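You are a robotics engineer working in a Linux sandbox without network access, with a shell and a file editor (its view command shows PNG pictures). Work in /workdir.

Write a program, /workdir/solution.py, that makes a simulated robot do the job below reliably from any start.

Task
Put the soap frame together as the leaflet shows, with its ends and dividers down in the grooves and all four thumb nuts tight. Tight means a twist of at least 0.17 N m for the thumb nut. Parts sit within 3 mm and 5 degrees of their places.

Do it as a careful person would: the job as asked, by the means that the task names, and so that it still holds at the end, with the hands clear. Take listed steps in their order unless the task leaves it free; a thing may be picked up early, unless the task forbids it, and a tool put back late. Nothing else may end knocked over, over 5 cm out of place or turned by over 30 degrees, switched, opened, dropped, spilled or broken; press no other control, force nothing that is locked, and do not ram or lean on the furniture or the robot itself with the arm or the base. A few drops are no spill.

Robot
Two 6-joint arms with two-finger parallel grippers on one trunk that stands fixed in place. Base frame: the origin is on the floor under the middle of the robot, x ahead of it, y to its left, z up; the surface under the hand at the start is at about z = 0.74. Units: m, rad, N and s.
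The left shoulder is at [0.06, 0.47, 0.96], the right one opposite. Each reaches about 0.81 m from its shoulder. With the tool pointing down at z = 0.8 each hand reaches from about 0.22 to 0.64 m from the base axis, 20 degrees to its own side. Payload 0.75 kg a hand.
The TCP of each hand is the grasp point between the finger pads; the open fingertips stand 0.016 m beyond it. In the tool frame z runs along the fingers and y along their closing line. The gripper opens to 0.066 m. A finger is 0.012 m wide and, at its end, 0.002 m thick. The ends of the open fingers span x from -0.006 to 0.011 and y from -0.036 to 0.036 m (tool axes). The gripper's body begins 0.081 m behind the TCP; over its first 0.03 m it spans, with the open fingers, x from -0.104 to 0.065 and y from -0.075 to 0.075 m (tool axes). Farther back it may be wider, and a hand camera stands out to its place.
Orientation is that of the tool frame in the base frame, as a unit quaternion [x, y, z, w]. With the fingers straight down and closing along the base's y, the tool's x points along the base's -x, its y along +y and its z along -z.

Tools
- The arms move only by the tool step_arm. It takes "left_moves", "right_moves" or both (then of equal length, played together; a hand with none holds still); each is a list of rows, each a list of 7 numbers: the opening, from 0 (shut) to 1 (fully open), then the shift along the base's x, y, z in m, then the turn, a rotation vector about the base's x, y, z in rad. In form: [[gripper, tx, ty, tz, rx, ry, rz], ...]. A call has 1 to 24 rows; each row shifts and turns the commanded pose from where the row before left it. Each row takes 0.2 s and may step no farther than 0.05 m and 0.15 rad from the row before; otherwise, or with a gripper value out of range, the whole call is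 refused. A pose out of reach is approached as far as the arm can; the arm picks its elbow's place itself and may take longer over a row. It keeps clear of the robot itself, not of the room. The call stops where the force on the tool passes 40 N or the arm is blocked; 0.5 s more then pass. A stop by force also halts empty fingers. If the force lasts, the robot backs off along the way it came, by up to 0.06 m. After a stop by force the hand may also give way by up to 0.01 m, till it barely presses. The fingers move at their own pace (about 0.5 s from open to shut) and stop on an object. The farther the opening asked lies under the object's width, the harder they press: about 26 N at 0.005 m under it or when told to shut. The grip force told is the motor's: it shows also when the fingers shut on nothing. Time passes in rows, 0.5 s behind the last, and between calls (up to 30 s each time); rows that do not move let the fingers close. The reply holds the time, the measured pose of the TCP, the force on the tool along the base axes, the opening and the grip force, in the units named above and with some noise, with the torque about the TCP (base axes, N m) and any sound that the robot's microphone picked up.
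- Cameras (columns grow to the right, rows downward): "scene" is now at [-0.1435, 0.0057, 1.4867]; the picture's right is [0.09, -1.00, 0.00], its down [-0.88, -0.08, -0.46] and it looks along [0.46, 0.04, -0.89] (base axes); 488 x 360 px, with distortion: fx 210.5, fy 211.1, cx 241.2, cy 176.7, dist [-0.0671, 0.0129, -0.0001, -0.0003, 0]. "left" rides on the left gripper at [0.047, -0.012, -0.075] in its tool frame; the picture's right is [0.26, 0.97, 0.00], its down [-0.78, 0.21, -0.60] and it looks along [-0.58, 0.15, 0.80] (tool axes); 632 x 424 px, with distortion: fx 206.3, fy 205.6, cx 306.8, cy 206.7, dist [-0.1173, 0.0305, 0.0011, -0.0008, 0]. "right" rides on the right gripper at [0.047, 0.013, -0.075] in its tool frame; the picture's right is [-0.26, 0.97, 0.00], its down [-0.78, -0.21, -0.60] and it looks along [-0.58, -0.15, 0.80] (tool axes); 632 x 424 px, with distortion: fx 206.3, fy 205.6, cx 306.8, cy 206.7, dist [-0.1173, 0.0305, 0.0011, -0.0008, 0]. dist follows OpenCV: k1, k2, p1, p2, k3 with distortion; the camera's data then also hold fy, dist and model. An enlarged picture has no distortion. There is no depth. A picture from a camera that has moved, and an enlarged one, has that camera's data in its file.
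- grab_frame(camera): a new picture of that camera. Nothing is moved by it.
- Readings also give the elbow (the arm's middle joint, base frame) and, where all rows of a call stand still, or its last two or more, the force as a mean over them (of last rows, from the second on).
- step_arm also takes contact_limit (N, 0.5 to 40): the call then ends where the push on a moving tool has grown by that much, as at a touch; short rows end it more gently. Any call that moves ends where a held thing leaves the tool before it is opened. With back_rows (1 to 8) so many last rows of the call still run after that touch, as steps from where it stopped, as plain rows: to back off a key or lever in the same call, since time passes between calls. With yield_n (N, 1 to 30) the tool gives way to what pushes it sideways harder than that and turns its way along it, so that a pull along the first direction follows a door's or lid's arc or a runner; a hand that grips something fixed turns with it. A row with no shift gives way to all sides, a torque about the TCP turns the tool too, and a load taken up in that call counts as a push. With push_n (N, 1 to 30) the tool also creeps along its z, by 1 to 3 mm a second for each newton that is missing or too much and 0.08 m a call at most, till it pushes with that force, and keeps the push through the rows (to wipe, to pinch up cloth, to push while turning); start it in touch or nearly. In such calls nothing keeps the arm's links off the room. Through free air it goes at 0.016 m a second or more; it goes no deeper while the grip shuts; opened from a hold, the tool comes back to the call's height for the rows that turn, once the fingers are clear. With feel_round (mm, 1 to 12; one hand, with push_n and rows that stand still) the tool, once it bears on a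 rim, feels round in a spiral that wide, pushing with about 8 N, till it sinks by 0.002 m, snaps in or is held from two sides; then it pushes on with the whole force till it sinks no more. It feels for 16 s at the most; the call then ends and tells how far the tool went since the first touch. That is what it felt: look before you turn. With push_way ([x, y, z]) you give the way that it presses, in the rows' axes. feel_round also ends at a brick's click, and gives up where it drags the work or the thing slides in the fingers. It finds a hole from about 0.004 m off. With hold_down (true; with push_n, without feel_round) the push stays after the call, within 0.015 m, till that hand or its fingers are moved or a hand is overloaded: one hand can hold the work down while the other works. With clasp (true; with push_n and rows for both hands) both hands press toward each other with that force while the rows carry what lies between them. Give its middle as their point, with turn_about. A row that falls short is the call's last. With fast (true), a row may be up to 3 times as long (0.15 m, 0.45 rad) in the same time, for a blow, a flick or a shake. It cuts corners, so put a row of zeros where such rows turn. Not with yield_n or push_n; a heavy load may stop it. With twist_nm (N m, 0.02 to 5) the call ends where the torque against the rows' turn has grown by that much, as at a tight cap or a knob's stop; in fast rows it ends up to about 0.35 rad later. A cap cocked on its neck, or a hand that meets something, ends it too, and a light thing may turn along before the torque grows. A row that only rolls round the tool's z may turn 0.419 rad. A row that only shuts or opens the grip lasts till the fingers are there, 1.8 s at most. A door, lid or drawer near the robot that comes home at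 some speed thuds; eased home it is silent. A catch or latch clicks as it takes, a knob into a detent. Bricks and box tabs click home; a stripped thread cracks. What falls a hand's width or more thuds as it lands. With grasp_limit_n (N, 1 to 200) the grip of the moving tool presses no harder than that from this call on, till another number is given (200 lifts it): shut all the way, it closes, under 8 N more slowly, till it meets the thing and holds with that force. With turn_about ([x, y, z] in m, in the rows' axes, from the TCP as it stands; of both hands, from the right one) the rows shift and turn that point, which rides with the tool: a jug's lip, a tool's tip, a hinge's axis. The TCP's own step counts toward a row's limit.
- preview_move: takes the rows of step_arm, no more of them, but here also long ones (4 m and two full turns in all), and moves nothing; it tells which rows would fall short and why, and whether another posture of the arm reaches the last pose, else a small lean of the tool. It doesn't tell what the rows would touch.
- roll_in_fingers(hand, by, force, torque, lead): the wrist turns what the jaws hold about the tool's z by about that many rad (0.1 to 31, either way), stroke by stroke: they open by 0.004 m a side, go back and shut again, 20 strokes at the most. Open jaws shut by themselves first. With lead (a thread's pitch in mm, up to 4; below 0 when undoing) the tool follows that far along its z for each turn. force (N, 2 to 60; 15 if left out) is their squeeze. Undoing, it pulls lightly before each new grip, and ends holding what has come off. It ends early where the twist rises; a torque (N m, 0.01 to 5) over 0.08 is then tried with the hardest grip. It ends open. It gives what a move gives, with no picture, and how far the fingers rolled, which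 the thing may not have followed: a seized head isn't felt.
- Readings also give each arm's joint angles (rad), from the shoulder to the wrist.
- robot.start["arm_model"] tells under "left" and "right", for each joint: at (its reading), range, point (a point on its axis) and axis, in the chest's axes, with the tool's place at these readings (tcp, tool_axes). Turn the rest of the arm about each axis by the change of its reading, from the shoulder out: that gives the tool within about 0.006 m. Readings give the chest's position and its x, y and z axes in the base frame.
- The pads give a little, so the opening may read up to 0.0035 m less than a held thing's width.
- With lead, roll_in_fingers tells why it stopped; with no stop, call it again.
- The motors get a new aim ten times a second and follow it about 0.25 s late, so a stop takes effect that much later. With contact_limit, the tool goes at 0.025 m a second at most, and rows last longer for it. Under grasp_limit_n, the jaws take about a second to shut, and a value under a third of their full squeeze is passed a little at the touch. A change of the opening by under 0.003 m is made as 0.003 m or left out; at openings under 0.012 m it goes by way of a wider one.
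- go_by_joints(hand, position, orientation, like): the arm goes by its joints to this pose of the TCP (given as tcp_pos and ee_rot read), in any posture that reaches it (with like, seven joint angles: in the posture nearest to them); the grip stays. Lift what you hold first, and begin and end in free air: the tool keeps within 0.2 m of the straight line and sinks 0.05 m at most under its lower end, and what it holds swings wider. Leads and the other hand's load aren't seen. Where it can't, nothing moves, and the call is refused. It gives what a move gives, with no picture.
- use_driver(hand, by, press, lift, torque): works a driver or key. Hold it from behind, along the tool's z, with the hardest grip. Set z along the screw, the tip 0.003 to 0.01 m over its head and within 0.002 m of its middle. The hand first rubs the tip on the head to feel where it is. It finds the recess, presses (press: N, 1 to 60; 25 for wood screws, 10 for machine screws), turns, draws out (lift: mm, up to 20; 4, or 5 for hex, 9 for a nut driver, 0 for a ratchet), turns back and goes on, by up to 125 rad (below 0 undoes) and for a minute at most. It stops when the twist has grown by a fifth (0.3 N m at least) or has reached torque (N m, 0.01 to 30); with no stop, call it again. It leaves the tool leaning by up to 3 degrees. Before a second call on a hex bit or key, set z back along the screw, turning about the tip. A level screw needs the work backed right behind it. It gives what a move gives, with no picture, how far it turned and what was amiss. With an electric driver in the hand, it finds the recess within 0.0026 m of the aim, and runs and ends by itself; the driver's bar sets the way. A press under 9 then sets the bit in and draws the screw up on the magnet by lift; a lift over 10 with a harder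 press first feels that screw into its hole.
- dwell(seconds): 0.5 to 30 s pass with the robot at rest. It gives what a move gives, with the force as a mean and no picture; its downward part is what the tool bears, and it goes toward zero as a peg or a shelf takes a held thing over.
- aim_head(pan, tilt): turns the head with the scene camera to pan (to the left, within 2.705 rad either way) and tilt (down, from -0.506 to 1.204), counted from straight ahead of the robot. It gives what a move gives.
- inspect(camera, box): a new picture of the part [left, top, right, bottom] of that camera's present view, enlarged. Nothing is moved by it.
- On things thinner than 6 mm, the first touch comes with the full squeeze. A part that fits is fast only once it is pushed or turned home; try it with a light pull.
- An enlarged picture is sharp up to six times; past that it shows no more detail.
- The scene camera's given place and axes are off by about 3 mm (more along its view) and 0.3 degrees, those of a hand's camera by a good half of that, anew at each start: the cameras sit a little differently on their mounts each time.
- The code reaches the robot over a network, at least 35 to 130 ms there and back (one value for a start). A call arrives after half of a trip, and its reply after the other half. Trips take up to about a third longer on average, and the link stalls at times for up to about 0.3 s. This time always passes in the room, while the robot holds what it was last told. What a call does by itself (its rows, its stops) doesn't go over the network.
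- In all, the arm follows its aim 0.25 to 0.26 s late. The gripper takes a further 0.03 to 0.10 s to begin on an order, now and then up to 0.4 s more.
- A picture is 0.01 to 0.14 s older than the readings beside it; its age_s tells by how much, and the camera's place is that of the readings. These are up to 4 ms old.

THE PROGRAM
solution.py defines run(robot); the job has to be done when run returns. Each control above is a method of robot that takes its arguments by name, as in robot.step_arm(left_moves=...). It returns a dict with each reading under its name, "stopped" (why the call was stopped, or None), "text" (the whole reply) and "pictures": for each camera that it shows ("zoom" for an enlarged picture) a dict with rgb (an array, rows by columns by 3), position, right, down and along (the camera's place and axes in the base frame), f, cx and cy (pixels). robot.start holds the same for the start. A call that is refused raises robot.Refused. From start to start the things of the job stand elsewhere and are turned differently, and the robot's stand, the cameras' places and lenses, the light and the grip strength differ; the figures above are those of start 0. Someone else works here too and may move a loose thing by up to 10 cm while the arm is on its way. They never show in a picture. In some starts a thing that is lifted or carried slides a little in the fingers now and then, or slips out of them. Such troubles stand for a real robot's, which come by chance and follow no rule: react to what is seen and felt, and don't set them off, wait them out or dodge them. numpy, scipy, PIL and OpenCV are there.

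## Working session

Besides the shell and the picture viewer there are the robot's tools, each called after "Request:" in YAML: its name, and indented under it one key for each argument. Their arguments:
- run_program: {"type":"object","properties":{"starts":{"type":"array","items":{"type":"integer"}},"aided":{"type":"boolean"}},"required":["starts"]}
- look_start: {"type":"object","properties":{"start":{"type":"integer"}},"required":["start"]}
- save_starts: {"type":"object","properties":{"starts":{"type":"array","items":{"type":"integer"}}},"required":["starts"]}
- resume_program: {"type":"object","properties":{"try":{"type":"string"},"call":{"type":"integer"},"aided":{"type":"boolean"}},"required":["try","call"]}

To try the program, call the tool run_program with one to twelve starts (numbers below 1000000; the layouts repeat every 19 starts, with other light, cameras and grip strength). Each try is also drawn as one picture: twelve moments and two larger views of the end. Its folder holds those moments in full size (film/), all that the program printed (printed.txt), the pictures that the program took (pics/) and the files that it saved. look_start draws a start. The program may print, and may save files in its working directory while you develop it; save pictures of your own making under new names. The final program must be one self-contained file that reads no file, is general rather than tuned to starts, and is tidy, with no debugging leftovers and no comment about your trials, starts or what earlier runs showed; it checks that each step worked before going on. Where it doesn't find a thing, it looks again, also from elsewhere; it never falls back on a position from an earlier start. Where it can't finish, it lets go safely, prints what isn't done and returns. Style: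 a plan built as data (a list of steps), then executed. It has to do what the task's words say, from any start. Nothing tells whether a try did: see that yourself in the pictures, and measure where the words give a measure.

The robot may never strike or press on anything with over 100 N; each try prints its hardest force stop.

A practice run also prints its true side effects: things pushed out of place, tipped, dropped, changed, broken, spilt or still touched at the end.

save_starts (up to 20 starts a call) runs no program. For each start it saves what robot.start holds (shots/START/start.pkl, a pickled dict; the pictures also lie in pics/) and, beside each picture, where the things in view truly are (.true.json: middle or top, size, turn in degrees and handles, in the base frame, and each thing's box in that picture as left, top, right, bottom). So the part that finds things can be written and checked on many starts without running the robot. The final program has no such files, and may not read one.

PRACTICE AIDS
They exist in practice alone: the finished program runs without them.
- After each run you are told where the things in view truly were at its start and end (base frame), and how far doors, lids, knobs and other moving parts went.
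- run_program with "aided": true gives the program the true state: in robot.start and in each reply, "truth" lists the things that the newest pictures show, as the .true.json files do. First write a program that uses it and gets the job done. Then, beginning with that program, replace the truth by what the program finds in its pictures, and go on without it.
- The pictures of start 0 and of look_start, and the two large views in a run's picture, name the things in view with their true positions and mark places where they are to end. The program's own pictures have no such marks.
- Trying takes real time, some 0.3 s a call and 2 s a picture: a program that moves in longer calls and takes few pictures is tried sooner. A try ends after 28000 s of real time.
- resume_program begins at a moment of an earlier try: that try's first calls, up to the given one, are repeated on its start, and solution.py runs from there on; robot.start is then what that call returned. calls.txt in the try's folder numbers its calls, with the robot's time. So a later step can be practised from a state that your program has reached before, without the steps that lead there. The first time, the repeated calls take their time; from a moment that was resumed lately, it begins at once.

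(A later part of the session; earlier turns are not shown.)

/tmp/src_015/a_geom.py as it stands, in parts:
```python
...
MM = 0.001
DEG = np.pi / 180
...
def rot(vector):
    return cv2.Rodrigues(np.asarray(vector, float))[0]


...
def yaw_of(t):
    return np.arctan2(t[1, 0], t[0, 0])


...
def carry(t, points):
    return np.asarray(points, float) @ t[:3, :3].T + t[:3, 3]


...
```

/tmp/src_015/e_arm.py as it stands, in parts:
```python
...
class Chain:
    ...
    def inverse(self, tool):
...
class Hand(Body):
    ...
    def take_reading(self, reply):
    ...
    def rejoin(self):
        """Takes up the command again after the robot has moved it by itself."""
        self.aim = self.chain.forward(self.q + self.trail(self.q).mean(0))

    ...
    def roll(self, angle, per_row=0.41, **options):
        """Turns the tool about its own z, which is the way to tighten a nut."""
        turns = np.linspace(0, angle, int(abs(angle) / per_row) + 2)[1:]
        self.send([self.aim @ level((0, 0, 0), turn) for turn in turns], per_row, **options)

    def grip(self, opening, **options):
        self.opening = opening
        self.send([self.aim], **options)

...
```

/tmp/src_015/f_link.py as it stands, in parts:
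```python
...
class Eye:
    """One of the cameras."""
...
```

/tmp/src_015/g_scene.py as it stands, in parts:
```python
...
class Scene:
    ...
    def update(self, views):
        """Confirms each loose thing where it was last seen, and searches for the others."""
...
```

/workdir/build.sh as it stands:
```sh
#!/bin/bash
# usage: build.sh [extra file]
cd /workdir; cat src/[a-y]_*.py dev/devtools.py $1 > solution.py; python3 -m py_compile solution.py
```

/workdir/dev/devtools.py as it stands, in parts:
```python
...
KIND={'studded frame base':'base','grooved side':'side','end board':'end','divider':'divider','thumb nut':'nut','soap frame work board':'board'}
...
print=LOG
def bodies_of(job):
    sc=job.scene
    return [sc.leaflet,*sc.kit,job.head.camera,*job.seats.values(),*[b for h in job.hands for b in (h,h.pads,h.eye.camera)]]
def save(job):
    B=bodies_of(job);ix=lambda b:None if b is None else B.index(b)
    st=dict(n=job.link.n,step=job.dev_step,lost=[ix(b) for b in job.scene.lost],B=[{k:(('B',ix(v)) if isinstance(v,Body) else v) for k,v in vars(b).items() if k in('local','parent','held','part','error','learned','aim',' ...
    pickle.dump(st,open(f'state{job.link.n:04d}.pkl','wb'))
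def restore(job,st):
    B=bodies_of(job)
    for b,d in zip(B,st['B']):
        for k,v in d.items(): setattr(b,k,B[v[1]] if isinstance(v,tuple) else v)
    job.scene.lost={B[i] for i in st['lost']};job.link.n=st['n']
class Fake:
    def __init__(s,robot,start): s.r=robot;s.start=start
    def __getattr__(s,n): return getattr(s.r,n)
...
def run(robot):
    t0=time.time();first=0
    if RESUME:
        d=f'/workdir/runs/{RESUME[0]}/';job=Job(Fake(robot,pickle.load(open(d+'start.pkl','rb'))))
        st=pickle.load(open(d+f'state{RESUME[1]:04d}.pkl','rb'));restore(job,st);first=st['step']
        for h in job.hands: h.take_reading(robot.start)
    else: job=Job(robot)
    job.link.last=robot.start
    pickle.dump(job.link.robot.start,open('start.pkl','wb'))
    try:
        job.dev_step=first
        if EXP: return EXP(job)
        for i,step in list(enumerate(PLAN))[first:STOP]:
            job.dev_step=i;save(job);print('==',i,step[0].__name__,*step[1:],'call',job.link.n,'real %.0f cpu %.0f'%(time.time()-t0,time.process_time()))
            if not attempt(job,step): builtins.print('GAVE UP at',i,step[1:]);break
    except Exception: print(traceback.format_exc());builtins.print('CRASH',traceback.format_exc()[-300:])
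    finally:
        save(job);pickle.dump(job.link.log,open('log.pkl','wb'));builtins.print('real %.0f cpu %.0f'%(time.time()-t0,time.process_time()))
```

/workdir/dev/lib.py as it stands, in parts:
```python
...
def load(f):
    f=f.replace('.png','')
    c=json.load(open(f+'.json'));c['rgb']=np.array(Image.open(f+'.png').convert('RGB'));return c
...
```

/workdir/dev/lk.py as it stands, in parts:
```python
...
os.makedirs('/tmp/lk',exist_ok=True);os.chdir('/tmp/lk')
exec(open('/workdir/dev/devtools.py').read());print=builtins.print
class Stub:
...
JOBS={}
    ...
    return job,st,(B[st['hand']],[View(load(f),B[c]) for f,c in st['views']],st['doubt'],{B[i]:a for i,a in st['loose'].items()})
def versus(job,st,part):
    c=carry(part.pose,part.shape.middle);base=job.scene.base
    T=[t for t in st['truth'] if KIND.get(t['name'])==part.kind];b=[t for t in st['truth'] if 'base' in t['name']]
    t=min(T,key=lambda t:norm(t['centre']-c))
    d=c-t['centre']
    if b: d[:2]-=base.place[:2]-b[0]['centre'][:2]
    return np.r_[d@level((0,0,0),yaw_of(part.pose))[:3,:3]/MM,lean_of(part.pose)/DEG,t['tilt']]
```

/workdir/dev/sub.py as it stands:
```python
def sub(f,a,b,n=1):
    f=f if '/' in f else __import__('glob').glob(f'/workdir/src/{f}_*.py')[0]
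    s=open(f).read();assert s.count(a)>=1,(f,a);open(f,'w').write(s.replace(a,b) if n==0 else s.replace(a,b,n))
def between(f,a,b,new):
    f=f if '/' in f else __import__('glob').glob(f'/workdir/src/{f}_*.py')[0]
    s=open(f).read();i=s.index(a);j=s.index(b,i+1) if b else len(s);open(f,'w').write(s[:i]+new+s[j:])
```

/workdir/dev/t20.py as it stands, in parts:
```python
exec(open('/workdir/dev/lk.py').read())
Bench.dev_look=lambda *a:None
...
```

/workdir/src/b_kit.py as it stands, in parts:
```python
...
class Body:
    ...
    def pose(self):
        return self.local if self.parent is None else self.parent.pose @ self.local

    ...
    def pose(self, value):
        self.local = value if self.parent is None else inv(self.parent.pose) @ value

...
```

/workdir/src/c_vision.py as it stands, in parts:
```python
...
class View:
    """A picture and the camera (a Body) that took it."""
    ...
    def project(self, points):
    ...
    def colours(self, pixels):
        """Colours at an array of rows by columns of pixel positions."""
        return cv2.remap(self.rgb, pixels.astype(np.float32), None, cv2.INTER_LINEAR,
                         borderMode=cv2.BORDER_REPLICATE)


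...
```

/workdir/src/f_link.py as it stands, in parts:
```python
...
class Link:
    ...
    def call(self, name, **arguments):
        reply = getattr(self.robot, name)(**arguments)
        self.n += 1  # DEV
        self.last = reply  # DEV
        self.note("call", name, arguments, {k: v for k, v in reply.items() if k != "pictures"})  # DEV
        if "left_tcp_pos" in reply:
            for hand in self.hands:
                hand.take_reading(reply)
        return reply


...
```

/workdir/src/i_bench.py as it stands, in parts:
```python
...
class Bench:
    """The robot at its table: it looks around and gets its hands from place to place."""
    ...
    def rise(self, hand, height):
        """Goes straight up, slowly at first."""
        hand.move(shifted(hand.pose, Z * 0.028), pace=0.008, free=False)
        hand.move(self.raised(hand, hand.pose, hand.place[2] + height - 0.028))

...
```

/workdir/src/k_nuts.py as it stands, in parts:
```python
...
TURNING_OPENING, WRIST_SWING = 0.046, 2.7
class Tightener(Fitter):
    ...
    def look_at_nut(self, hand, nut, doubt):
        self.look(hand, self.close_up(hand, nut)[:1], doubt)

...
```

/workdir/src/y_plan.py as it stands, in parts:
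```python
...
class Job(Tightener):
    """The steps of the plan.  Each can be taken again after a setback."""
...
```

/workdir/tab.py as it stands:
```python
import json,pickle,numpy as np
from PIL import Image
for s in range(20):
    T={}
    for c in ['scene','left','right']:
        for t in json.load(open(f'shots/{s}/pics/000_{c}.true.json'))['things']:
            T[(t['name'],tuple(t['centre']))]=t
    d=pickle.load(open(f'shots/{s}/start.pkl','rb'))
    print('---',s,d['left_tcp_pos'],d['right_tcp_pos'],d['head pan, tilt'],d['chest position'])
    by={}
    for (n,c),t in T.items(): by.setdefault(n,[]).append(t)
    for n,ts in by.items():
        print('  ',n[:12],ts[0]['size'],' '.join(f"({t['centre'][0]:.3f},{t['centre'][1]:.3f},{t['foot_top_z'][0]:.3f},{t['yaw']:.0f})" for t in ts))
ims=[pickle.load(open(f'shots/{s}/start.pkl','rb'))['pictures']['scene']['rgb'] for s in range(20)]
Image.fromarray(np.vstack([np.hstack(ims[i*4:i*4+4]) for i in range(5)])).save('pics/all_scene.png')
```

```bash
cd /workdir && cat runs/016_start12/detail.txt | cut -c1-150 | tr -s ' ' | grep -v '^ File\|^ [a-z^]' | head -120
```

```text
359 look l derr [-0.6 -3.8 -2.3 0.5 0.2 -0.5] sh 0.94
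363 look l derr [-0.6 0.6 0.2 -0. -0.1 0.2] sh 0.89
366 settled in 3 [ 0.4 -0.3 -0.3 -0.3 0.4 -0.1] nut z 5.94
368 shut q6 2.696 lag -1 tz 0.00 w 22.7 [ 0.7 -0.4 27.2] 
371 turn q6 -2.694 lag -11 tz 0.03 w 22.7 [ 0.7 -0.1 26.7] 
376 look l derr [-0.1 -0.4 0.1 0.1 -0.1 0.2] sh 0.89
377 settled in 1 [-0.3 -0.1 -0.3 -0.2 -0.1 0.4] nut z 5.64
379 shut q6 2.692 lag -1 tz -0.01 w 23.4 [-0.1 0.2 26.9] 
382 turn q6 -2.694 lag -15 tz -0.03 w 23.1 [ 0.2 0.3 26.2] 
387 look l derr [-0. -0.2 -0.3 -0. 0.1 -0.1] sh 0.89
387 settled in 0 [-0. -0.2 0.8 -0.4 -0.4 0.3] nut z 4.31
389 shut q6 2.696 lag -2 tz 0.00 w 23.1 [ 0.2 0.2 24.5] 
392 turn q6 -2.694 lag -12 tz 0.01 w 23.1 [ 0.4 0.2 23.4] 
397 look l derr [-0. 0. 0.3 0. 0. 0.1] sh 0.88
399 settled in 2 [ 0.2 -0.3 0.2 -0. 0. -0.3] nut z 3.33
401 shut q6 2.708 lag -8 tz 0.01 w 22.7 [ 0.2 0.2 24.2] 
404 turn q6 -2.684 lag -17 tz 0.03 w 22.7 [-1.2 0.1 23.4] 
409 look l derr [-0. 0.1 -0. -0.1 -0. -0.1] sh 0.90
409 settled in 0 [-0.3 -0.4 0.1 -0.1 -0.2 0.5] nut z 2.60
411 shut q6 2.692 lag -3 tz 0.00 w 23.1 [ 0.3 0.4 23.5] 
414 turn q6 -2.695 lag -15 tz -0.03 w 23.1 [-0.6 0.2 23. ] 
419 look l derr [ 0.2 -0. -0.1 0. 0.1 0.1] sh 0.90
420 settled in 1 [ 0.4 0.3 0.1 -0.6 -0.1 -0.1] nut z 1.82
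422 shut q6 2.696 lag -0 tz -0.01 w 23.4 [-0.3 0.1 22. ] 
423 turn q6 2.106 lag -10 tz 0.00 w 23.4 [-0.8 0. 22. ] 
424 turn q6 1.508 lag -13 tz 0.07 w 23.4 [-1.9 -0.3 22.1] 
425 turn q6 0.907 lag -12 tz 0.04 w 23.4 [-2.6 -0.5 22. ] 
426 turn q6 0.313 lag -17 tz 0.07 w 23.4 [-3.3 -0.4 22. ] 
427 turn q6 -0.287 lag -17 tz 0.10 w 23.4 [-3.2 -0.4 22. ] 
428 turn q6 -0.885 lag -19 tz 0.07 w 23.4 [-3.1 -0.4 22. ] 
429 turn q6 -1.484 lag -20 tz 0.01 w 23.4 [-2.5 -0.4 22. ] 
430 turn q6 -2.085 lag -20 tz 0.06 w 23.4 [-2.1 -0.4 21.7] 
431 turn q6 -2.688 lag -17 tz 0.00 w 23.4 [-2.1 -0.4 21.7] 
436 look l derr [ 0.2 0.7 -0.2 -0.2 0.1 0. ] sh 0.88
438 settled in 2 [ 0. -0.2 -0.1 0.1 0.2 0.3] nut z 1.81
440 shut q6 2.695 lag -5 tz -0.02 w 22.7 [ 0.4 0.2 23.2] 
441 turn q6 2.102 lag -12 tz 0.01 w 22.7 [ 0. 0. 23.2] 
442 turn q6 1.503 lag -12 tz 0.07 w 22.7 [-1.4 0.2 23.5] 
443 turn q6 0.906 lag -16 tz 0.04 w 22.7 [-1.6 0.5 23.5] 
444 turn q6 0.304 lag -14 tz 0.02 w 22.7 [-1.8 1. 23.6] 
445 turn q6 -0.294 lag -16 tz 0.07 w 22.7 [-1.3 1.2 23.7] 
446 turn q6 -0.889 lag -21 tz 0.06 w 22.7 [-0.6 0.9 23.5] 
447 turn q6 -1.489 lag -21 tz 0.06 w 22.7 [-0.3 0.6 23. ] 
448 turn q6 -2.091 lag -18 tz 0.05 w 22.7 [-0.9 0.4 22.8] 
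449 turn q6 -2.700 lag -10 tz 0.03 w 22.7 [-0.6 -0. 22.7] 
454 look l derr [-0.3 -0.6 -0.1 0.1 0. -0.1] sh 0.89
456 settled in 2 [ 0.1 0.2 -0.6 0.5 -0.3 0.6] nut z 1.04
458 shut q6 2.697 lag 0 tz 0.04 w 22.7 [ 0.1 -0.3 23. ] 
459 turn q6 2.141 lag -44 tz 0.31 w 22.7 [-0.2 0. 22.9] 
460 turn q6 1.538 lag -41 tz 0.23 w 22.4 [-3.7 -3.1 22.7] 
461 turn q6 0.909 lag -12 tz 0.05 w 14.0 [-6.2 -2.2 23.5] 
Traceback (most recent call last):
<run_path>.Setback: the left arm was stopped: stopped in row 2 (left hand): the held thing left the tool; the commanded pose is now the measured one
```

```bash
cd /workdir && cat > dev/cfg.py <<'E'
RESUME=('016_start12',458)
def st(job,h,tag):
    r=job.link.last
    T={KIND.get(t['name']):t for t in r['truth'] if t['centre'][2]>0.78}
    print(job.link.n,tag,'q6 %.1f lag %.0f tz %.2f w %.1f f %.0f'%(h.q[5]/DEG,(h.chain.inverse(h.aim)-h.q)[5]*1e3,r[h.name+'_wrist_torque'][2],h.width*1e3,r[h.name+'_finger_force']),(h.place-job.seats['first nut'].place)*1000,*[(T[k]['yaw'],T[k]['tilt'],*T[k]['centre']) for k in ('nut','base') if k in T],r['stopped'] or '',[l for l in r['text'].split('\n') if 'ound' in l] or '')
def EXP(job):
    nut=job.seats['first nut'].part;h=job.hands[0]
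    for k in range(28):
        h.roll(0.03);st(job,h,'')
    h.rejoin();h.grip(TURNING_OPENING);st(job,h,'open')
    job.rise(h,0.05);job.look_at_nut(h,nut,1)
E
./build.sh dev/cfg.py; head -3 runs/016_start12/calls.txt; tail -3 runs/016_start12/calls.txt
```

```text
1 3.6 s step_arm
2 7.8 s step_arm
3 7.8 s inspect
460 494.4 s step_arm
461 495.4 s step_arm
462 496.9 s step_arm
```

Request:
resume_program:
  try: "016_start12"
  call: 458
  aided: true

```text
start 12: the program ran to its end; ended at 518 s after 34 calls; force stops 0; side effects: none; picture: runs/017_start12/film.png
truly, at the start (base frame, m): studded frame base middle [0.412, 0.237, 0.795], turned 81.0 degrees; grooved side middle [0.413, 0.566, 0.779], turned -80.0 degrees; grooved side middle [0.599, 0.564, 0.779], turned 134.0 degrees; end board middle [0.373, 0.055, 0.779], turned -90.0 degrees; end board middle [0.373, 0.009, 0.779], turned -90.0 degrees; divider middle [0.373, -0.037, 0.779], turned -90.0 degrees; divider middle [0.373, -0.083, 0.779], turned -90.0 degrees; divider middle [0.373, -0.129, 0.779], turned -90.0 degrees; thumb nut middle [0.605, 0.159, 0.757], turned -88.0 degrees; thumb nut middle [0.326, -0.19, 0.75], turned 175.0 degrees; thumb nut middle [0.564, 0.109, 0.757], turned -165.0 degrees; thumb nut middle [0.596, -0.074, 0.757], turned 81.0 degrees; soap frame work board middle [0.453, 0.24, 0.751], turned -90.0 degrees
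truly, at the end (base frame, m): studded frame base middle [0.409, 0.237, 0.795], turned 79.0 degrees; grooved side middle [0.452, 0.228, 0.799], turned 79.0 degrees; grooved side middle [0.365, 0.245, 0.799], turned -101.0 degrees; end board middle [0.391, 0.144, 0.799], turned -101.0 degrees; end board middle [0.426, 0.329, 0.799], turned 79.0 degrees; divider middle [0.4, 0.191, 0.799], turned 79.0 degrees; divider middle [0.409, 0.238, 0.799], turned -101.0 degrees; divider middle [0.418, 0.282, 0.799], turned -101.0 degrees; thumb nut middle [0.429, 0.113, 0.837], turned -179.0 degrees; thumb nut middle [0.326, -0.19, 0.75], turned 174.0 degrees; thumb nut middle [0.564, 0.109, 0.757], turned -165.0 degrees; thumb nut middle [0.596, -0.074, 0.757], turned 81.0 degrees; soap frame work board middle [0.453, 0.24, 0.751], turned -90.0 degrees; soap frame leaflet middle [0.753, 0.209, 0.873], turned -86.0 degrees
real 57 cpu 2
```

```bash
cd /workdir && cat runs/017_start12/detail.txt | cut -c1-170 | tr -s ' '
```

```text
459 q6 153.3 lag -9 tz 0.03 w 22.7 f 33 [-0. -0.2 23.1] (-152.0, 0, 0.429, 0.113, 0.837) (79.0, 0, 0.408, 0.237, 0.795) 
460 q6 151.8 lag -12 tz 0.06 w 22.7 f 33 [-0. -0.2 23.1] (-153.0, 0, 0.429, 0.113, 0.837) (79.0, 0, 0.408, 0.237, 0.795) 
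461 q6 150.0 lag -11 tz 0.02 w 22.7 f 34 [-0. -0.3 23.1] (-155.0, 0, 0.429, 0.113, 0.837) (79.0, 0, 0.408, 0.237, 0.795) 
462 q6 148.4 lag -13 tz 0.08 w 22.7 f 32 [ 0.1 -0.4 23. ] (-156.0, 0, 0.429, 0.113, 0.837) (79.0, 0, 0.408, 0.237, 0.795) 
463 q6 146.7 lag -13 tz 0.07 w 22.7 f 33 [-0. -0.4 23. ] (-158.0, 0, 0.429, 0.113, 0.837) (79.0, 0, 0.408, 0.237, 0.795) 
464 q6 145.2 lag -17 tz 0.10 w 22.7 f 33 [ 0.1 -0.5 23. ] (-158.0, 0, 0.429, 0.113, 0.837) (79.0, 0, 0.408, 0.237, 0.795) 
465 q6 143.5 lag -18 tz 0.11 w 22.7 f 33 [ 0.1 -0.6 22.9] (-160.0, 0, 0.429, 0.113, 0.837) (79.0, 0, 0.408, 0.237, 0.795) 
466 q6 141.9 lag -20 tz 0.11 w 22.7 f 33 [ 0.1 -0.7 22.9] (-161.0, 0, 0.429, 0.113, 0.837) (79.0, 0, 0.408, 0.237, 0.795) 
467 q6 140.2 lag -20 tz 0.15 w 22.7 f 33 [ 0.1 -0.7 22.9] (-162.0, 0, 0.429, 0.113, 0.837) (79.0, 0, 0.408, 0.237, 0.795) 
468 q6 138.5 lag -19 tz 0.13 w 22.7 f 33 [-0.1 -0.7 23. ] (-164.0, 0, 0.429, 0.113, 0.837) (79.0, 0, 0.408, 0.237, 0.795) 
469 q6 137.0 lag -24 tz 0.20 w 22.7 f 33 [-0.1 -0.7 23. ] (-165.0, 0, 0.429, 0.113, 0.837) (79.0, 0, 0.408, 0.237, 0.795) 
470 q6 135.4 lag -26 tz 0.24 w 22.7 f 33 [-0.1 -0.7 23. ] (-167.0, 0, 0.429, 0.113, 0.837) (79.0, 0, 0.408, 0.237, 0.795) 
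471 q6 133.7 lag -27 tz 0.25 w 22.7 f 33 [-0. -0.8 23. ] (-168.0, 0, 0.429, 0.113, 0.837) (79.0, 0, 0.408, 0.237, 0.795) 
472 q6 132.3 lag -31 tz 0.29 w 22.7 f 33 [-0.1 -0.8 23. ] (-169.0, 0, 0.429, 0.113, 0.837) (79.0, 0, 0.408, 0.237, 0.795) 
473 q6 130.9 lag -38 tz 0.32 w 22.7 f 32 [-0.1 -0.8 23. ] (-170.0, 0, 0.429, 0.113, 0.837) (79.0, 0, 0.408, 0.237, 0.795) 
474 q6 129.1 lag -37 tz 0.33 w 22.7 f 33 [-0.1 -0.9 23. ] (-171.0, 0, 0.429, 0.113, 0.837) (79.0, 0, 0.408, 0.237, 0.795) 
475 q6 127.3 lag -34 tz 0.34 w 22.7 f 33 [-0.1 -0.9 23. ] (-172.0, 0, 0.429, 0.113, 0.837) (79.0, 0, 0.408, 0.237, 0.795) 
476 q6 125.8 lag -39 tz 0.32 w 22.7 f 33 [-0.1 -0.9 22.9] (-173.0, 0, 0.429, 0.113, 0.837) (79.0, 0, 0.408, 0.237, 0.795) 
477 q6 124.5 lag -45 tz 0.38 w 22.7 f 33 [-0.2 -0.9 22.9] (-174.0, 0, 0.429, 0.113, 0.837) (79.0, 0, 0.408, 0.237, 0.795) 
478 q6 122.6 lag -43 tz 0.34 w 22.7 f 33 [-0.2 -1. 22.9] (-175.0, 0, 0.429, 0.113, 0.837) (79.0, 0, 0.408, 0.237, 0.795) 
479 q6 120.9 lag -43 tz 0.41 w 22.7 f 33 [-0.2 -1. 22.9] (-176.0, 0, 0.429, 0.113, 0.837) (79.0, 0, 0.408, 0.237, 0.795) 
480 q6 119.3 lag -45 tz 0.44 w 22.7 f 33 [-0.3 -1.1 22.9] (-176.0, 0, 0.429, 0.113, 0.837) (79.0, 0, 0.408, 0.237, 0.795) 
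481 q6 117.8 lag -48 tz 0.42 w 22.7 f 33 [-0.4 -1.2 22.9] (-177.0, 0, 0.429, 0.113, 0.837) (79.0, 0, 0.408, 0.237, 0.795) 
482 q6 116.2 lag -51 tz 0.41 w 22.7 f 33 [-0.6 -1.6 22.9] (-178.0, 0, 0.429, 0.113, 0.837) (79.0, 0, 0.408, 0.237, 0.795) 
483 q6 114.3 lag -48 tz 0.38 w 22.7 f 33 [-0.7 -1.8 22.9] (-178.0, 0, 0.429, 0.113, 0.837) (79.0, 0, 0.408, 0.237, 0.795) 
484 q6 112.4 lag -44 tz 0.42 w 22.7 f 33 [-0.9 -2.1 22.9] (-178.0, 0, 0.429, 0.113, 0.837) (79.0, 0, 0.408, 0.237, 0.795) 
485 q6 110.7 lag -45 tz 0.41 w 22.7 f 33 [-1.2 -2.2 22.9] (-179.0, 0, 0.429, 0.113, 0.837) (79.0, 0, 0.408, 0.237, 0.795) 
486 q6 108.5 lag -37 tz 0.29 w 22.7 f 33 [-1.5 -2.5 22.9] (-179.0, 0, 0.429, 0.113, 0.837) (79.0, 0, 0.409, 0.237, 0.795) 
487 open q6 106.6 lag 31 tz -0.01 w 45.8 f 0 [-1.2 -1.7 22.7] (-179.0, 0, 0.429, 0.113, 0.837) (79.0, 0, 0.409, 0.237, 0.795) 
492 look l derr [ 0.2 -0.4 0.4 -0.1 -0. -0.1] sh 0.96
```

```bash
cd /workdir && python3 - <<'E'
import pickle,numpy as np
log=pickle.load(open('runs/016_start12/log.pkl','rb'))
calls={e[0]:e for e in log if e[1]=='call'}
for n in [363,368,369,370,371,379,380,381,382,392,404,414,422,424,426,428,430,431,440,444,449,458,459,460,461]:
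    T=calls[n][4]['truth'];a=[t for t in T if 'nut' in t['name'] and t['centre'][2]>.8][0];b=[t for t in T if 'base' in t['name']][0]
    print(n,a['centre'],a['yaw'],a['tilt'],a['foot_top_z'],b['centre'],b['yaw'])
E
ls runs/016_start12/*.jpg | tr '\n' ' '
```

```text
363 [0.436, 0.114, 0.843] -148.0 0 [0.835, 0.851] [0.412, 0.237, 0.795] 81.0
368 [0.436, 0.114, 0.843] -148.0 0 [0.835, 0.851] [0.412, 0.237, 0.795] 81.0
369 [0.435, 0.114, 0.843] 110.0 0 [0.835, 0.851] [0.411, 0.237, 0.796] 80.0
370 [0.437, 0.115, 0.843] 7.0 0 [0.835, 0.851] [0.412, 0.237, 0.796] 81.0
371 [0.435, 0.114, 0.842] -96.0 0 [0.834, 0.85] [0.412, 0.237, 0.795] 80.0
379 [0.435, 0.114, 0.842] -96.0 0 [0.834, 0.85] [0.411, 0.237, 0.795] 80.0
380 [0.435, 0.114, 0.842] 161.0 0 [0.834, 0.85] [0.411, 0.237, 0.795] 80.0
381 [0.435, 0.114, 0.842] 58.0 0 [0.834, 0.85] [0.411, 0.237, 0.795] 80.0
382 [0.435, 0.114, 0.841] -44.0 0 [0.833, 0.849] [0.411, 0.237, 0.795] 80.0
392 [0.435, 0.114, 0.84] 5.0 0 [0.832, 0.848] [0.411, 0.237, 0.795] 80.0
404 [0.433, 0.114, 0.84] 57.0 0 [0.832, 0.848] [0.41, 0.237, 0.795] 80.0
414 [0.432, 0.114, 0.839] 110.0 0 [0.831, 0.847] [0.41, 0.237, 0.795] 80.0
422 [0.432, 0.114, 0.839] 110.0 0 [0.831, 0.847] [0.41, 0.237, 0.795] 80.0
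424 [0.43, 0.114, 0.839] 41.0 0 [0.831, 0.847] [0.409, 0.237, 0.796] 79.0
426 [0.429, 0.114, 0.838] -27.0 0 [0.83, 0.846] [0.408, 0.237, 0.796] 79.0
428 [0.429, 0.114, 0.838] -96.0 0 [0.83, 0.846] [0.408, 0.237, 0.796] 79.0
430 [0.43, 0.114, 0.838] -165.0 0 [0.83, 0.846] [0.409, 0.237, 0.795] 79.0
431 [0.43, 0.114, 0.838] 160.0 0 [0.83, 0.846] [0.409, 0.237, 0.795] 79.0
440 [0.43, 0.114, 0.838] 160.0 0 [0.83, 0.846] [0.409, 0.237, 0.795] 79.0
444 [0.429, 0.114, 0.838] 22.0 0 [0.83, 0.846] [0.408, 0.237, 0.796] 79.0
449 [0.429, 0.113, 0.837] -151.0 0 [0.829, 0.845] [0.408, 0.237, 0.795] 79.0
458 [0.429, 0.113, 0.837] -151.0 0 [0.829, 0.845] [0.408, 0.237, 0.795] 79.0
459 [0.429, 0.113, 0.837] -175.0 0 [0.829, 0.845] [0.408, 0.237, 0.795] 79.0
460 [0.429, 0.113, 0.837] 176.0 0 [0.829, 0.845] [0.408, 0.237, 0.796] 79.0
461 [0.436, 0.112, 0.837] 176.0 4 [0.829, 0.846] [0.412, 0.236, 0.799] 79.0
runs/016_start12/fit0359.jpg runs/016_start12/fit0363.jpg runs/016_start12/fit0376.jpg runs/016_start12/fit0387.jpg runs/016_start12/fit0397.jpg runs/016_start12/fit0409.jpg runs/016_start12/fit0419.jpg runs/016_start12/fit0436.jpg runs/016_start12/fit0454.jpg 
```

View /workdir/runs/016_start12/fit0454.jpg

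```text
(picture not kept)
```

```bash
cd /workdir && python3 - <<'E'
exec(open('/workdir/dev/sub.py').read())
# snapshots of every look are now stored by the dev build itself
sub('/workdir/dev/devtools.py','class Fake:','''_look=Bench.look
def _snap(self,hand,views=(),doubt=1.0,loose=None):
    if SNAP:
        B=bodies_of(self);st=state_of(self)
        st.update(reading=self.link.reading,hand=B.index(hand),views=[(v.number,B.index(v.camera)) for v in views],wide=self.link.n+1,doubt=doubt,loose={B.index(b):a for b,a in (loose or {}).items()})
        pickle.dump(st,open(f'look{self.link.n+1:04d}.pkl','wb'))
    return _look(self,hand,views,doubt,loose)
Bench.look=_snap;SNAP=True
_zoom=Eye.zoom
def _z(self,*a,**k):
    v=_zoom(self,*a,**k);v.number=self.link.n;return v
Eye.zoom=_z
class Fake:''')
sub('/workdir/dev/devtools.py','def save(job):','def state_of(job):')
sub('/workdir/dev/devtools.py',"    pickle.dump(st,open(f'state{job.link.n:04d}.pkl','wb'))","    return st\ndef save(job): pickle.dump(state_of(job),open(f'state{job.link.n:04d}.pkl','wb'))")
sub('/workdir/dev/devtools.py',"    job.link.last=robot.start","    job.link.last=robot.start;job.link.reading={k:v for k,v in robot.start.items() if k!='pictures'}")
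sub('f','''        if "left_tcp_pos" in reply:
''','''        if "left_tcp_pos" in reply:
            self.reading = {k: v for k, v in reply.items() if k != "pictures"}  # DEV
''')
between('/workdir/dev/lk.py','JOBS={}','def versus','''JOBS={};SNAP=False
@functools.lru_cache(None)
def run_data(run):
    d=f'/workdir/runs/{run}/'
    calls=[e for e in pickle.load(open(d+'log.pkl','rb')) if e[1]=='call']
    pics=sorted((p for p in glob.glob(d+'pics/*.png') if not os.path.basename(p).startswith('000')),key=lambda p:int(os.path.basename(p).split('_')[0]))
    ns=[e[0] for e in calls if e[2] in('inspect','grab_frame')]
    return dict(zip(ns[::-1],pics[::-1])),{e[0]:e[4] for e in calls}
def open_look(f):
    st=pickle.load(open(f,'rb'))
    if 'run' not in st:
        st['run']=f.split('/')[-2];P,R=run_data(st['run'])
        st['truth']=R[st['wide']].get('truth');st['wide']=P[st['wide']];st['views']=[(P[n],c) for n,c in st['views']]
    if st['run'] not in JOBS: JOBS[st['run']]=Job(Stub(pickle.load(open(f"/workdir/runs/{st['run']}/start.pkl",'rb'))))
    job=JOBS[st['run']];restore(job,st);job.dev_step=0
    for h in job.hands: h.take_reading(st['reading'])
    B=bodies_of(job);job.link.robot.wide=st['wide']
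    return job,st,(B[st['hand']],[View(load(f),B[c]) for f,c in st['views']],st['doubt'],{B[i]:a for i,a in st['loose'].items()})
''')
E
cat > dev/t22.py <<'E'
exec(open('/workdir/dev/lk.py').read())
run='016_start12';P,R=run_data(run)
job=Job(Stub(pickle.load(open(f"/workdir/runs/{run}/start.pkl",'rb'))));ims=[]
for ns,n,z in ((458,453,0.1),(368,362,6.1)):
    restore(job,pickle.load(open(f'/workdir/runs/{run}/state{ns:04d}.pkl','rb')));h=job.hands[0];h.take_reading(R[n-1])
    v=View(load(P[n]),h.eye.camera);s=job.seats['first nut']
    g=np.stack(np.meshgrid(*[np.arange(-330,330)/20*MM]*2,[0.016+z*MM]),-1)[:,:,0]
    im=v.colours(v.project(carry(pose(s.place,rot(Z*yaw_of(h.pose))),g))).clip(0,255).astype('u1')
    m=((im[...,0]>225)&(im[...,2]<170)).astype('u1');cs=sorted(cv2.findContours(m,cv2.RETR_LIST,cv2.CHAIN_APPROX_NONE)[0],key=cv2.contourArea)[::-1]
    for c in cs[:2]:
        e=cv2.fitEllipse(c);print(np.round((np.array(e[0])-330)/20,2).tolist(),np.round(np.array(e[1])/40,2).tolist())
    for r in (3.2,12): cv2.circle(im,(330,330),int(r*20),(0,0,255),1)
    ims.append(im)
Image.fromarray(np.hstack(ims)).save('/tmp/a.png')
E
python3 dev/t22.py
```

```text
Traceback (most recent call last):
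  File "/workdir/dev/t22.py", line 5, in <module>
    restore(job,pickle.load(open(f'/workdir/runs/{run}/state{ns:04d}.pkl','rb')));h=job.hands[0];h.take_reading(R[n-1])
                                                                                                 ~~~~~~~~~~~~~~^^^^^^^^
  File "/workdir/src/e_arm.py", line 151, in take_reading
    self.read = pose(reply[self.name + "_tcp_pos"], Rotation.from_quat(reply[self.name + "_ee_rot"]).as_matrix())
                     ~~~~~^^^^^^^^^^^^^^^^^^^^^^^^
KeyError: 'left_tcp_pos'
```

View /tmp/a.png

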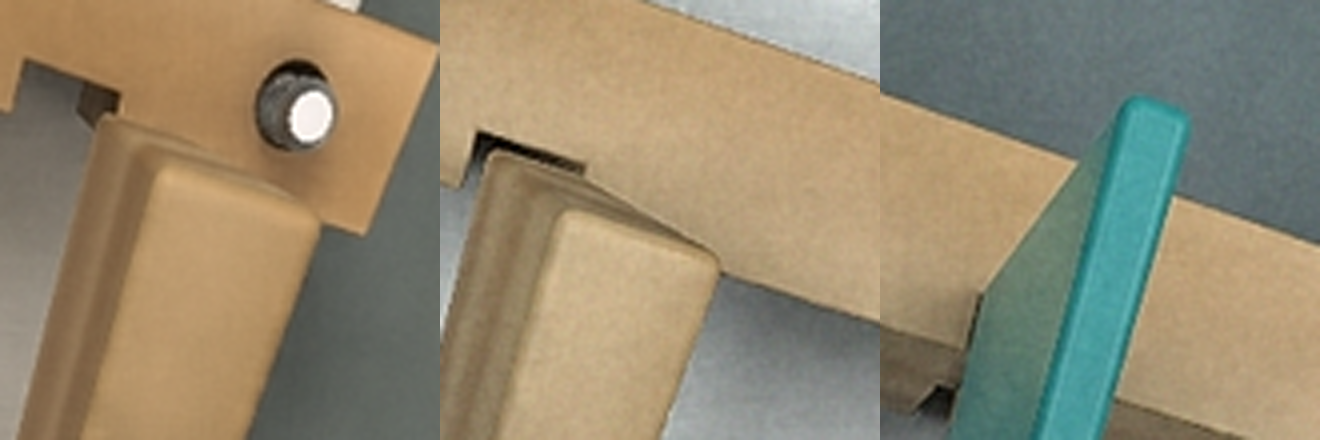

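```bash
cd /workdir && sed -i 's/h.take_reading(R\[n-1\])/h.take_reading(R[n-2])/; s/load(P\[n\])/load(P[n-1])/' dev/t22.py && python3 dev/t22.py
```

```text
[-1.6, -0.79] [9.91, 12.2]
[-0.72, -0.54] [4.24, 4.26]
[-1.07, 1.05] [9.82, 12.15]
[-0.16, -0.02] [4.24, 4.25]
```

View /tmp/a.png

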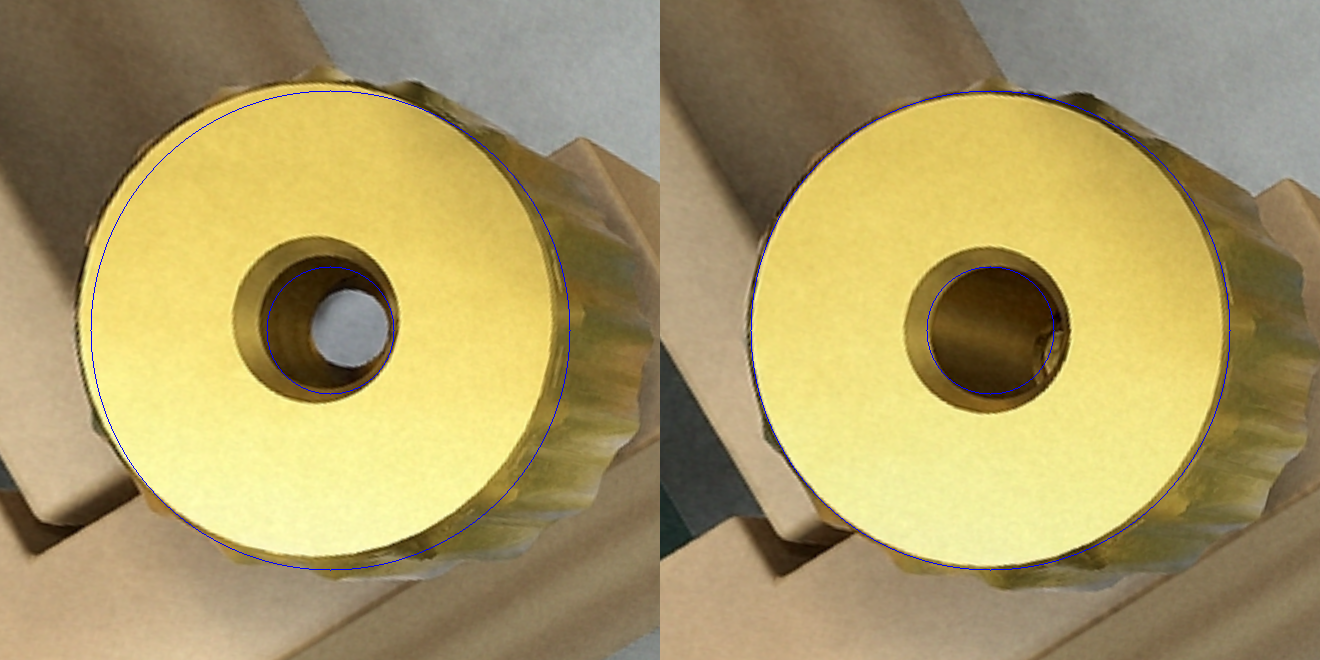

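```bash
cd /workdir && cat dev/t18.py dev/t14.py; python3 tab.py | head -12 | cut -c1-260
```

```text
__name__='x';exec(open('/workdir/dev/t14.py').read())
class FR:
    def __init__(s,k): s.start=pickle.load(open(f'/workdir/shots/{k}/start.pkl','rb'))
def world(s):
    import os
    fn=f'/tmp/w{s}.pkl'
    link=Link(FR(s))
    if os.path.exists(fn):
        sc=Scene([])
        for b,p in zip((sc.leaflet,*sc.kit),pickle.load(open(fn,'rb'))): b.local=p
        sc.lost=set();return link,sc
    w,V=survey(s);sc=Scene([]);sc.find_furniture(V);print('board',round(sc.dev.share,2),end=' ');sc.find_leaflet(V[3:]);sc.update(V)
    print('lost',[b.kind for b in sc.lost])
    pickle.dump([b.local for b in (sc.leaflet,*sc.kit)],open(fn,'wb'))
    return link,sc
def gs(g): return f"({carry(g,PAD)[0]/MM:.0f},{np.arctan2(g[2,0],-g[2,2])/DEG:.0f})"
if len(sys.argv)>1:
  for s in map(int,sys.argv[1:]):
    link,sc=world(s);H=link.hands
    seats=[Seat('side',0,-STUD_Y,0,sc.base),Seat('side',0,STUD_Y,180,sc.base)]+[Seat(k,x,0,90,sc.base) for k in GROOVES for x in GROOVES[k]]+[Seat('nut',x,y,0,sc.base) for x in(-STUD_X,STUD_X) for y in(-STUD_Y,STUD_Y)]
    out=[];t0=time.time()
    for seat in seats:
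        o=seat.kind[0]+':'
        if seat is seats[2]:
            t1=time.time();c=better_place(H,sc,seats[-4:])
            if c.action: out.append(f"DRAG{show(gap(sc.base.pose,c.arguments[3]))[[0,1,5]].round()}{time.time()-t1:.0f}s");sc.base.pose=c.arguments[3]
            elif c.cost: out.append('NODRAG')
        for i in range(8):
            c=Router(H,sc,seat).next_action()
            if c.cost==np.inf:
                o+='NOWAY'
                for h in H:
                    if h.held: h.drop()
                break
            a=c.arguments;h=a[0]
            if c.action=='pick':
                a[1].pose=a[1].pose@a[2];h.pose=a[1].pose@a[3];h.take(a[1]);o+=f"{c.cost:.0f}{h.name[0].upper()}{gs(a[3])}"
            if c.action=='hand_over':
                p=h.held;h.drop();a[1].pose=p.pose@a[2];a[1].take(p);o+='>'+gs(a[2])
            if c.action=='set_down':
                p=h.held;h.drop();p.pose=pose(a[1][:3,3]);o+='_'
            if c.action=='insert':
                p=h.held;h.drop(sc.base);p.pose=seat.pose;break
        out.append(o)
    print(s,' '.join(out),'%.0fs'%(time.time()-t0),flush=True)
exec(open('/workdir/dev/lib.py').read())
def survey(s):
    d=glob.glob(f'/workdir/runs/0{"09" if s<10 else "14"}_start{s}/pics')[0]
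    w=load(sorted(glob.glob(d+'/*scene.png'))[-1]);head=Body('head',camera_pose(w))
    return View(w,head),[View(load(f),head) for f in sorted(glob.glob(d+'/*zoom.png'))]
if __name__=='__main__':
    ims=[]
    for s in range(19):
        w,V=survey(s)
        B=truth_bodies(s)
        ALL=B+[Body('trunk'),Body('table')]
        f=Fit(V,B,ALL,{w.camera:spread(4,.4)})
        cols={}
        for v in V:
            g=np.stack(np.meshgrid(np.arange(2,486,2),np.arange(2,358,2)),-1)
            d,l=cast(v.camera.place,v.rays(g.reshape(-1,2)),ALL);l=l.reshape(g.shape[:2]).astype('u1')
            k=np.ones((2,2),'u1');ok=cv2.erode(l,k)==cv2.dilate(l,k)
            c=v.colours(g)
            for i in np.unique(l): cols.setdefault(i,[]).append(c[ok&(l==i)])
        med={i:np.median(np.vstack(c),0) for i,c in cols.items() if len(np.vstack(c))>5}
        gain=np.array([92,106,104])/med[2]
        print(s,med[2].astype(int),' '.join(f"{MATERIALS[i//2][:2]}{i%2}:{','.join(str(int(x)) for x in med[i]*gain)}" for i in (0,4,6,7,10,11,12,13) if i in med))
        if s in(3,4,5,7,10,16):
            T={3:(0.744,0.125,-84),4:(0.765,0.202,-85),5:(0.732,0.162,-95),7:(0.726,0.102,-90),10:(0.709,0.085,-86),16:(0.763,0.161,-97)}[s]
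            at=level((T[0],T[1],TABLE_Z),T[2]*DEG)
            u,t=np.meshgrid(np.arange(-250,250)*MM,np.arange(310,-30,-1)/282)
            P=carry(at,np.stack([u,-0.0965*(1-t),0.265*t],-1))
            im=w.colours(w.project(P))
            for v in V:
                px=v.project(P);m=v.shows(px);im[m]=v.colours(px)[m]
            ims.append(im.astype('u1'))
    mont(ims,3,'pics/m1.png')
--- 0 [0.3172, 0.1552, 1.0306] [0.3319, -0.1185, 1.0051] [0.091, 1.091] [-0.0, -0.0001, 0.9599]
   studded fram [0.27, 0.13, 0.093] (0.429,0.133,0.749,165)
   grooved side [0.26, 0.018, 0.06] (0.367,0.494,0.749,115) (0.512,0.455,0.749,-90)
   end board [0.009, 0.078, 0.06] (0.343,-0.011,0.749,-90) (0.343,-0.057,0.749,-90)
   divider [0.004, 0.078, 0.06] (0.343,-0.103,0.749,-90) (0.343,-0.149,0.749,-90) (0.343,-0.195,0.749,-90)
   thumb nut [0.024, 0.024, 0.016] (0.532,-0.200,0.749,-163) (0.570,-0.094,0.749,151) (0.419,-0.240,0.749,-116) (0.268,-0.073,0.749,-89)
   soap frame w [0.84, 0.34, 0.023] (0.422,0.174,0.740,-90)
--- 1 [0.2829, 0.0557, 1.0539] [0.346, -0.2345, 1.0854] [0.208, 0.86] [0.0001, 0.0001, 0.96]
   studded fram [0.27, 0.13, 0.093] (0.479,0.046,0.749,6)
   grooved side [0.26, 0.018, 0.06] (0.367,0.334,0.749,-87) (0.530,0.416,0.749,-152)
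   end board [0.009, 0.078, 0.06] (0.413,-0.085,0.749,-91) (0.412,-0.131,0.749,-91)
   divider [0.004, 0.078, 0.06] (0.411,-0.177,0.749,-91) (0.410,-0.223,0.749,-91) (0.409,-0.269,0.749,-91)
```

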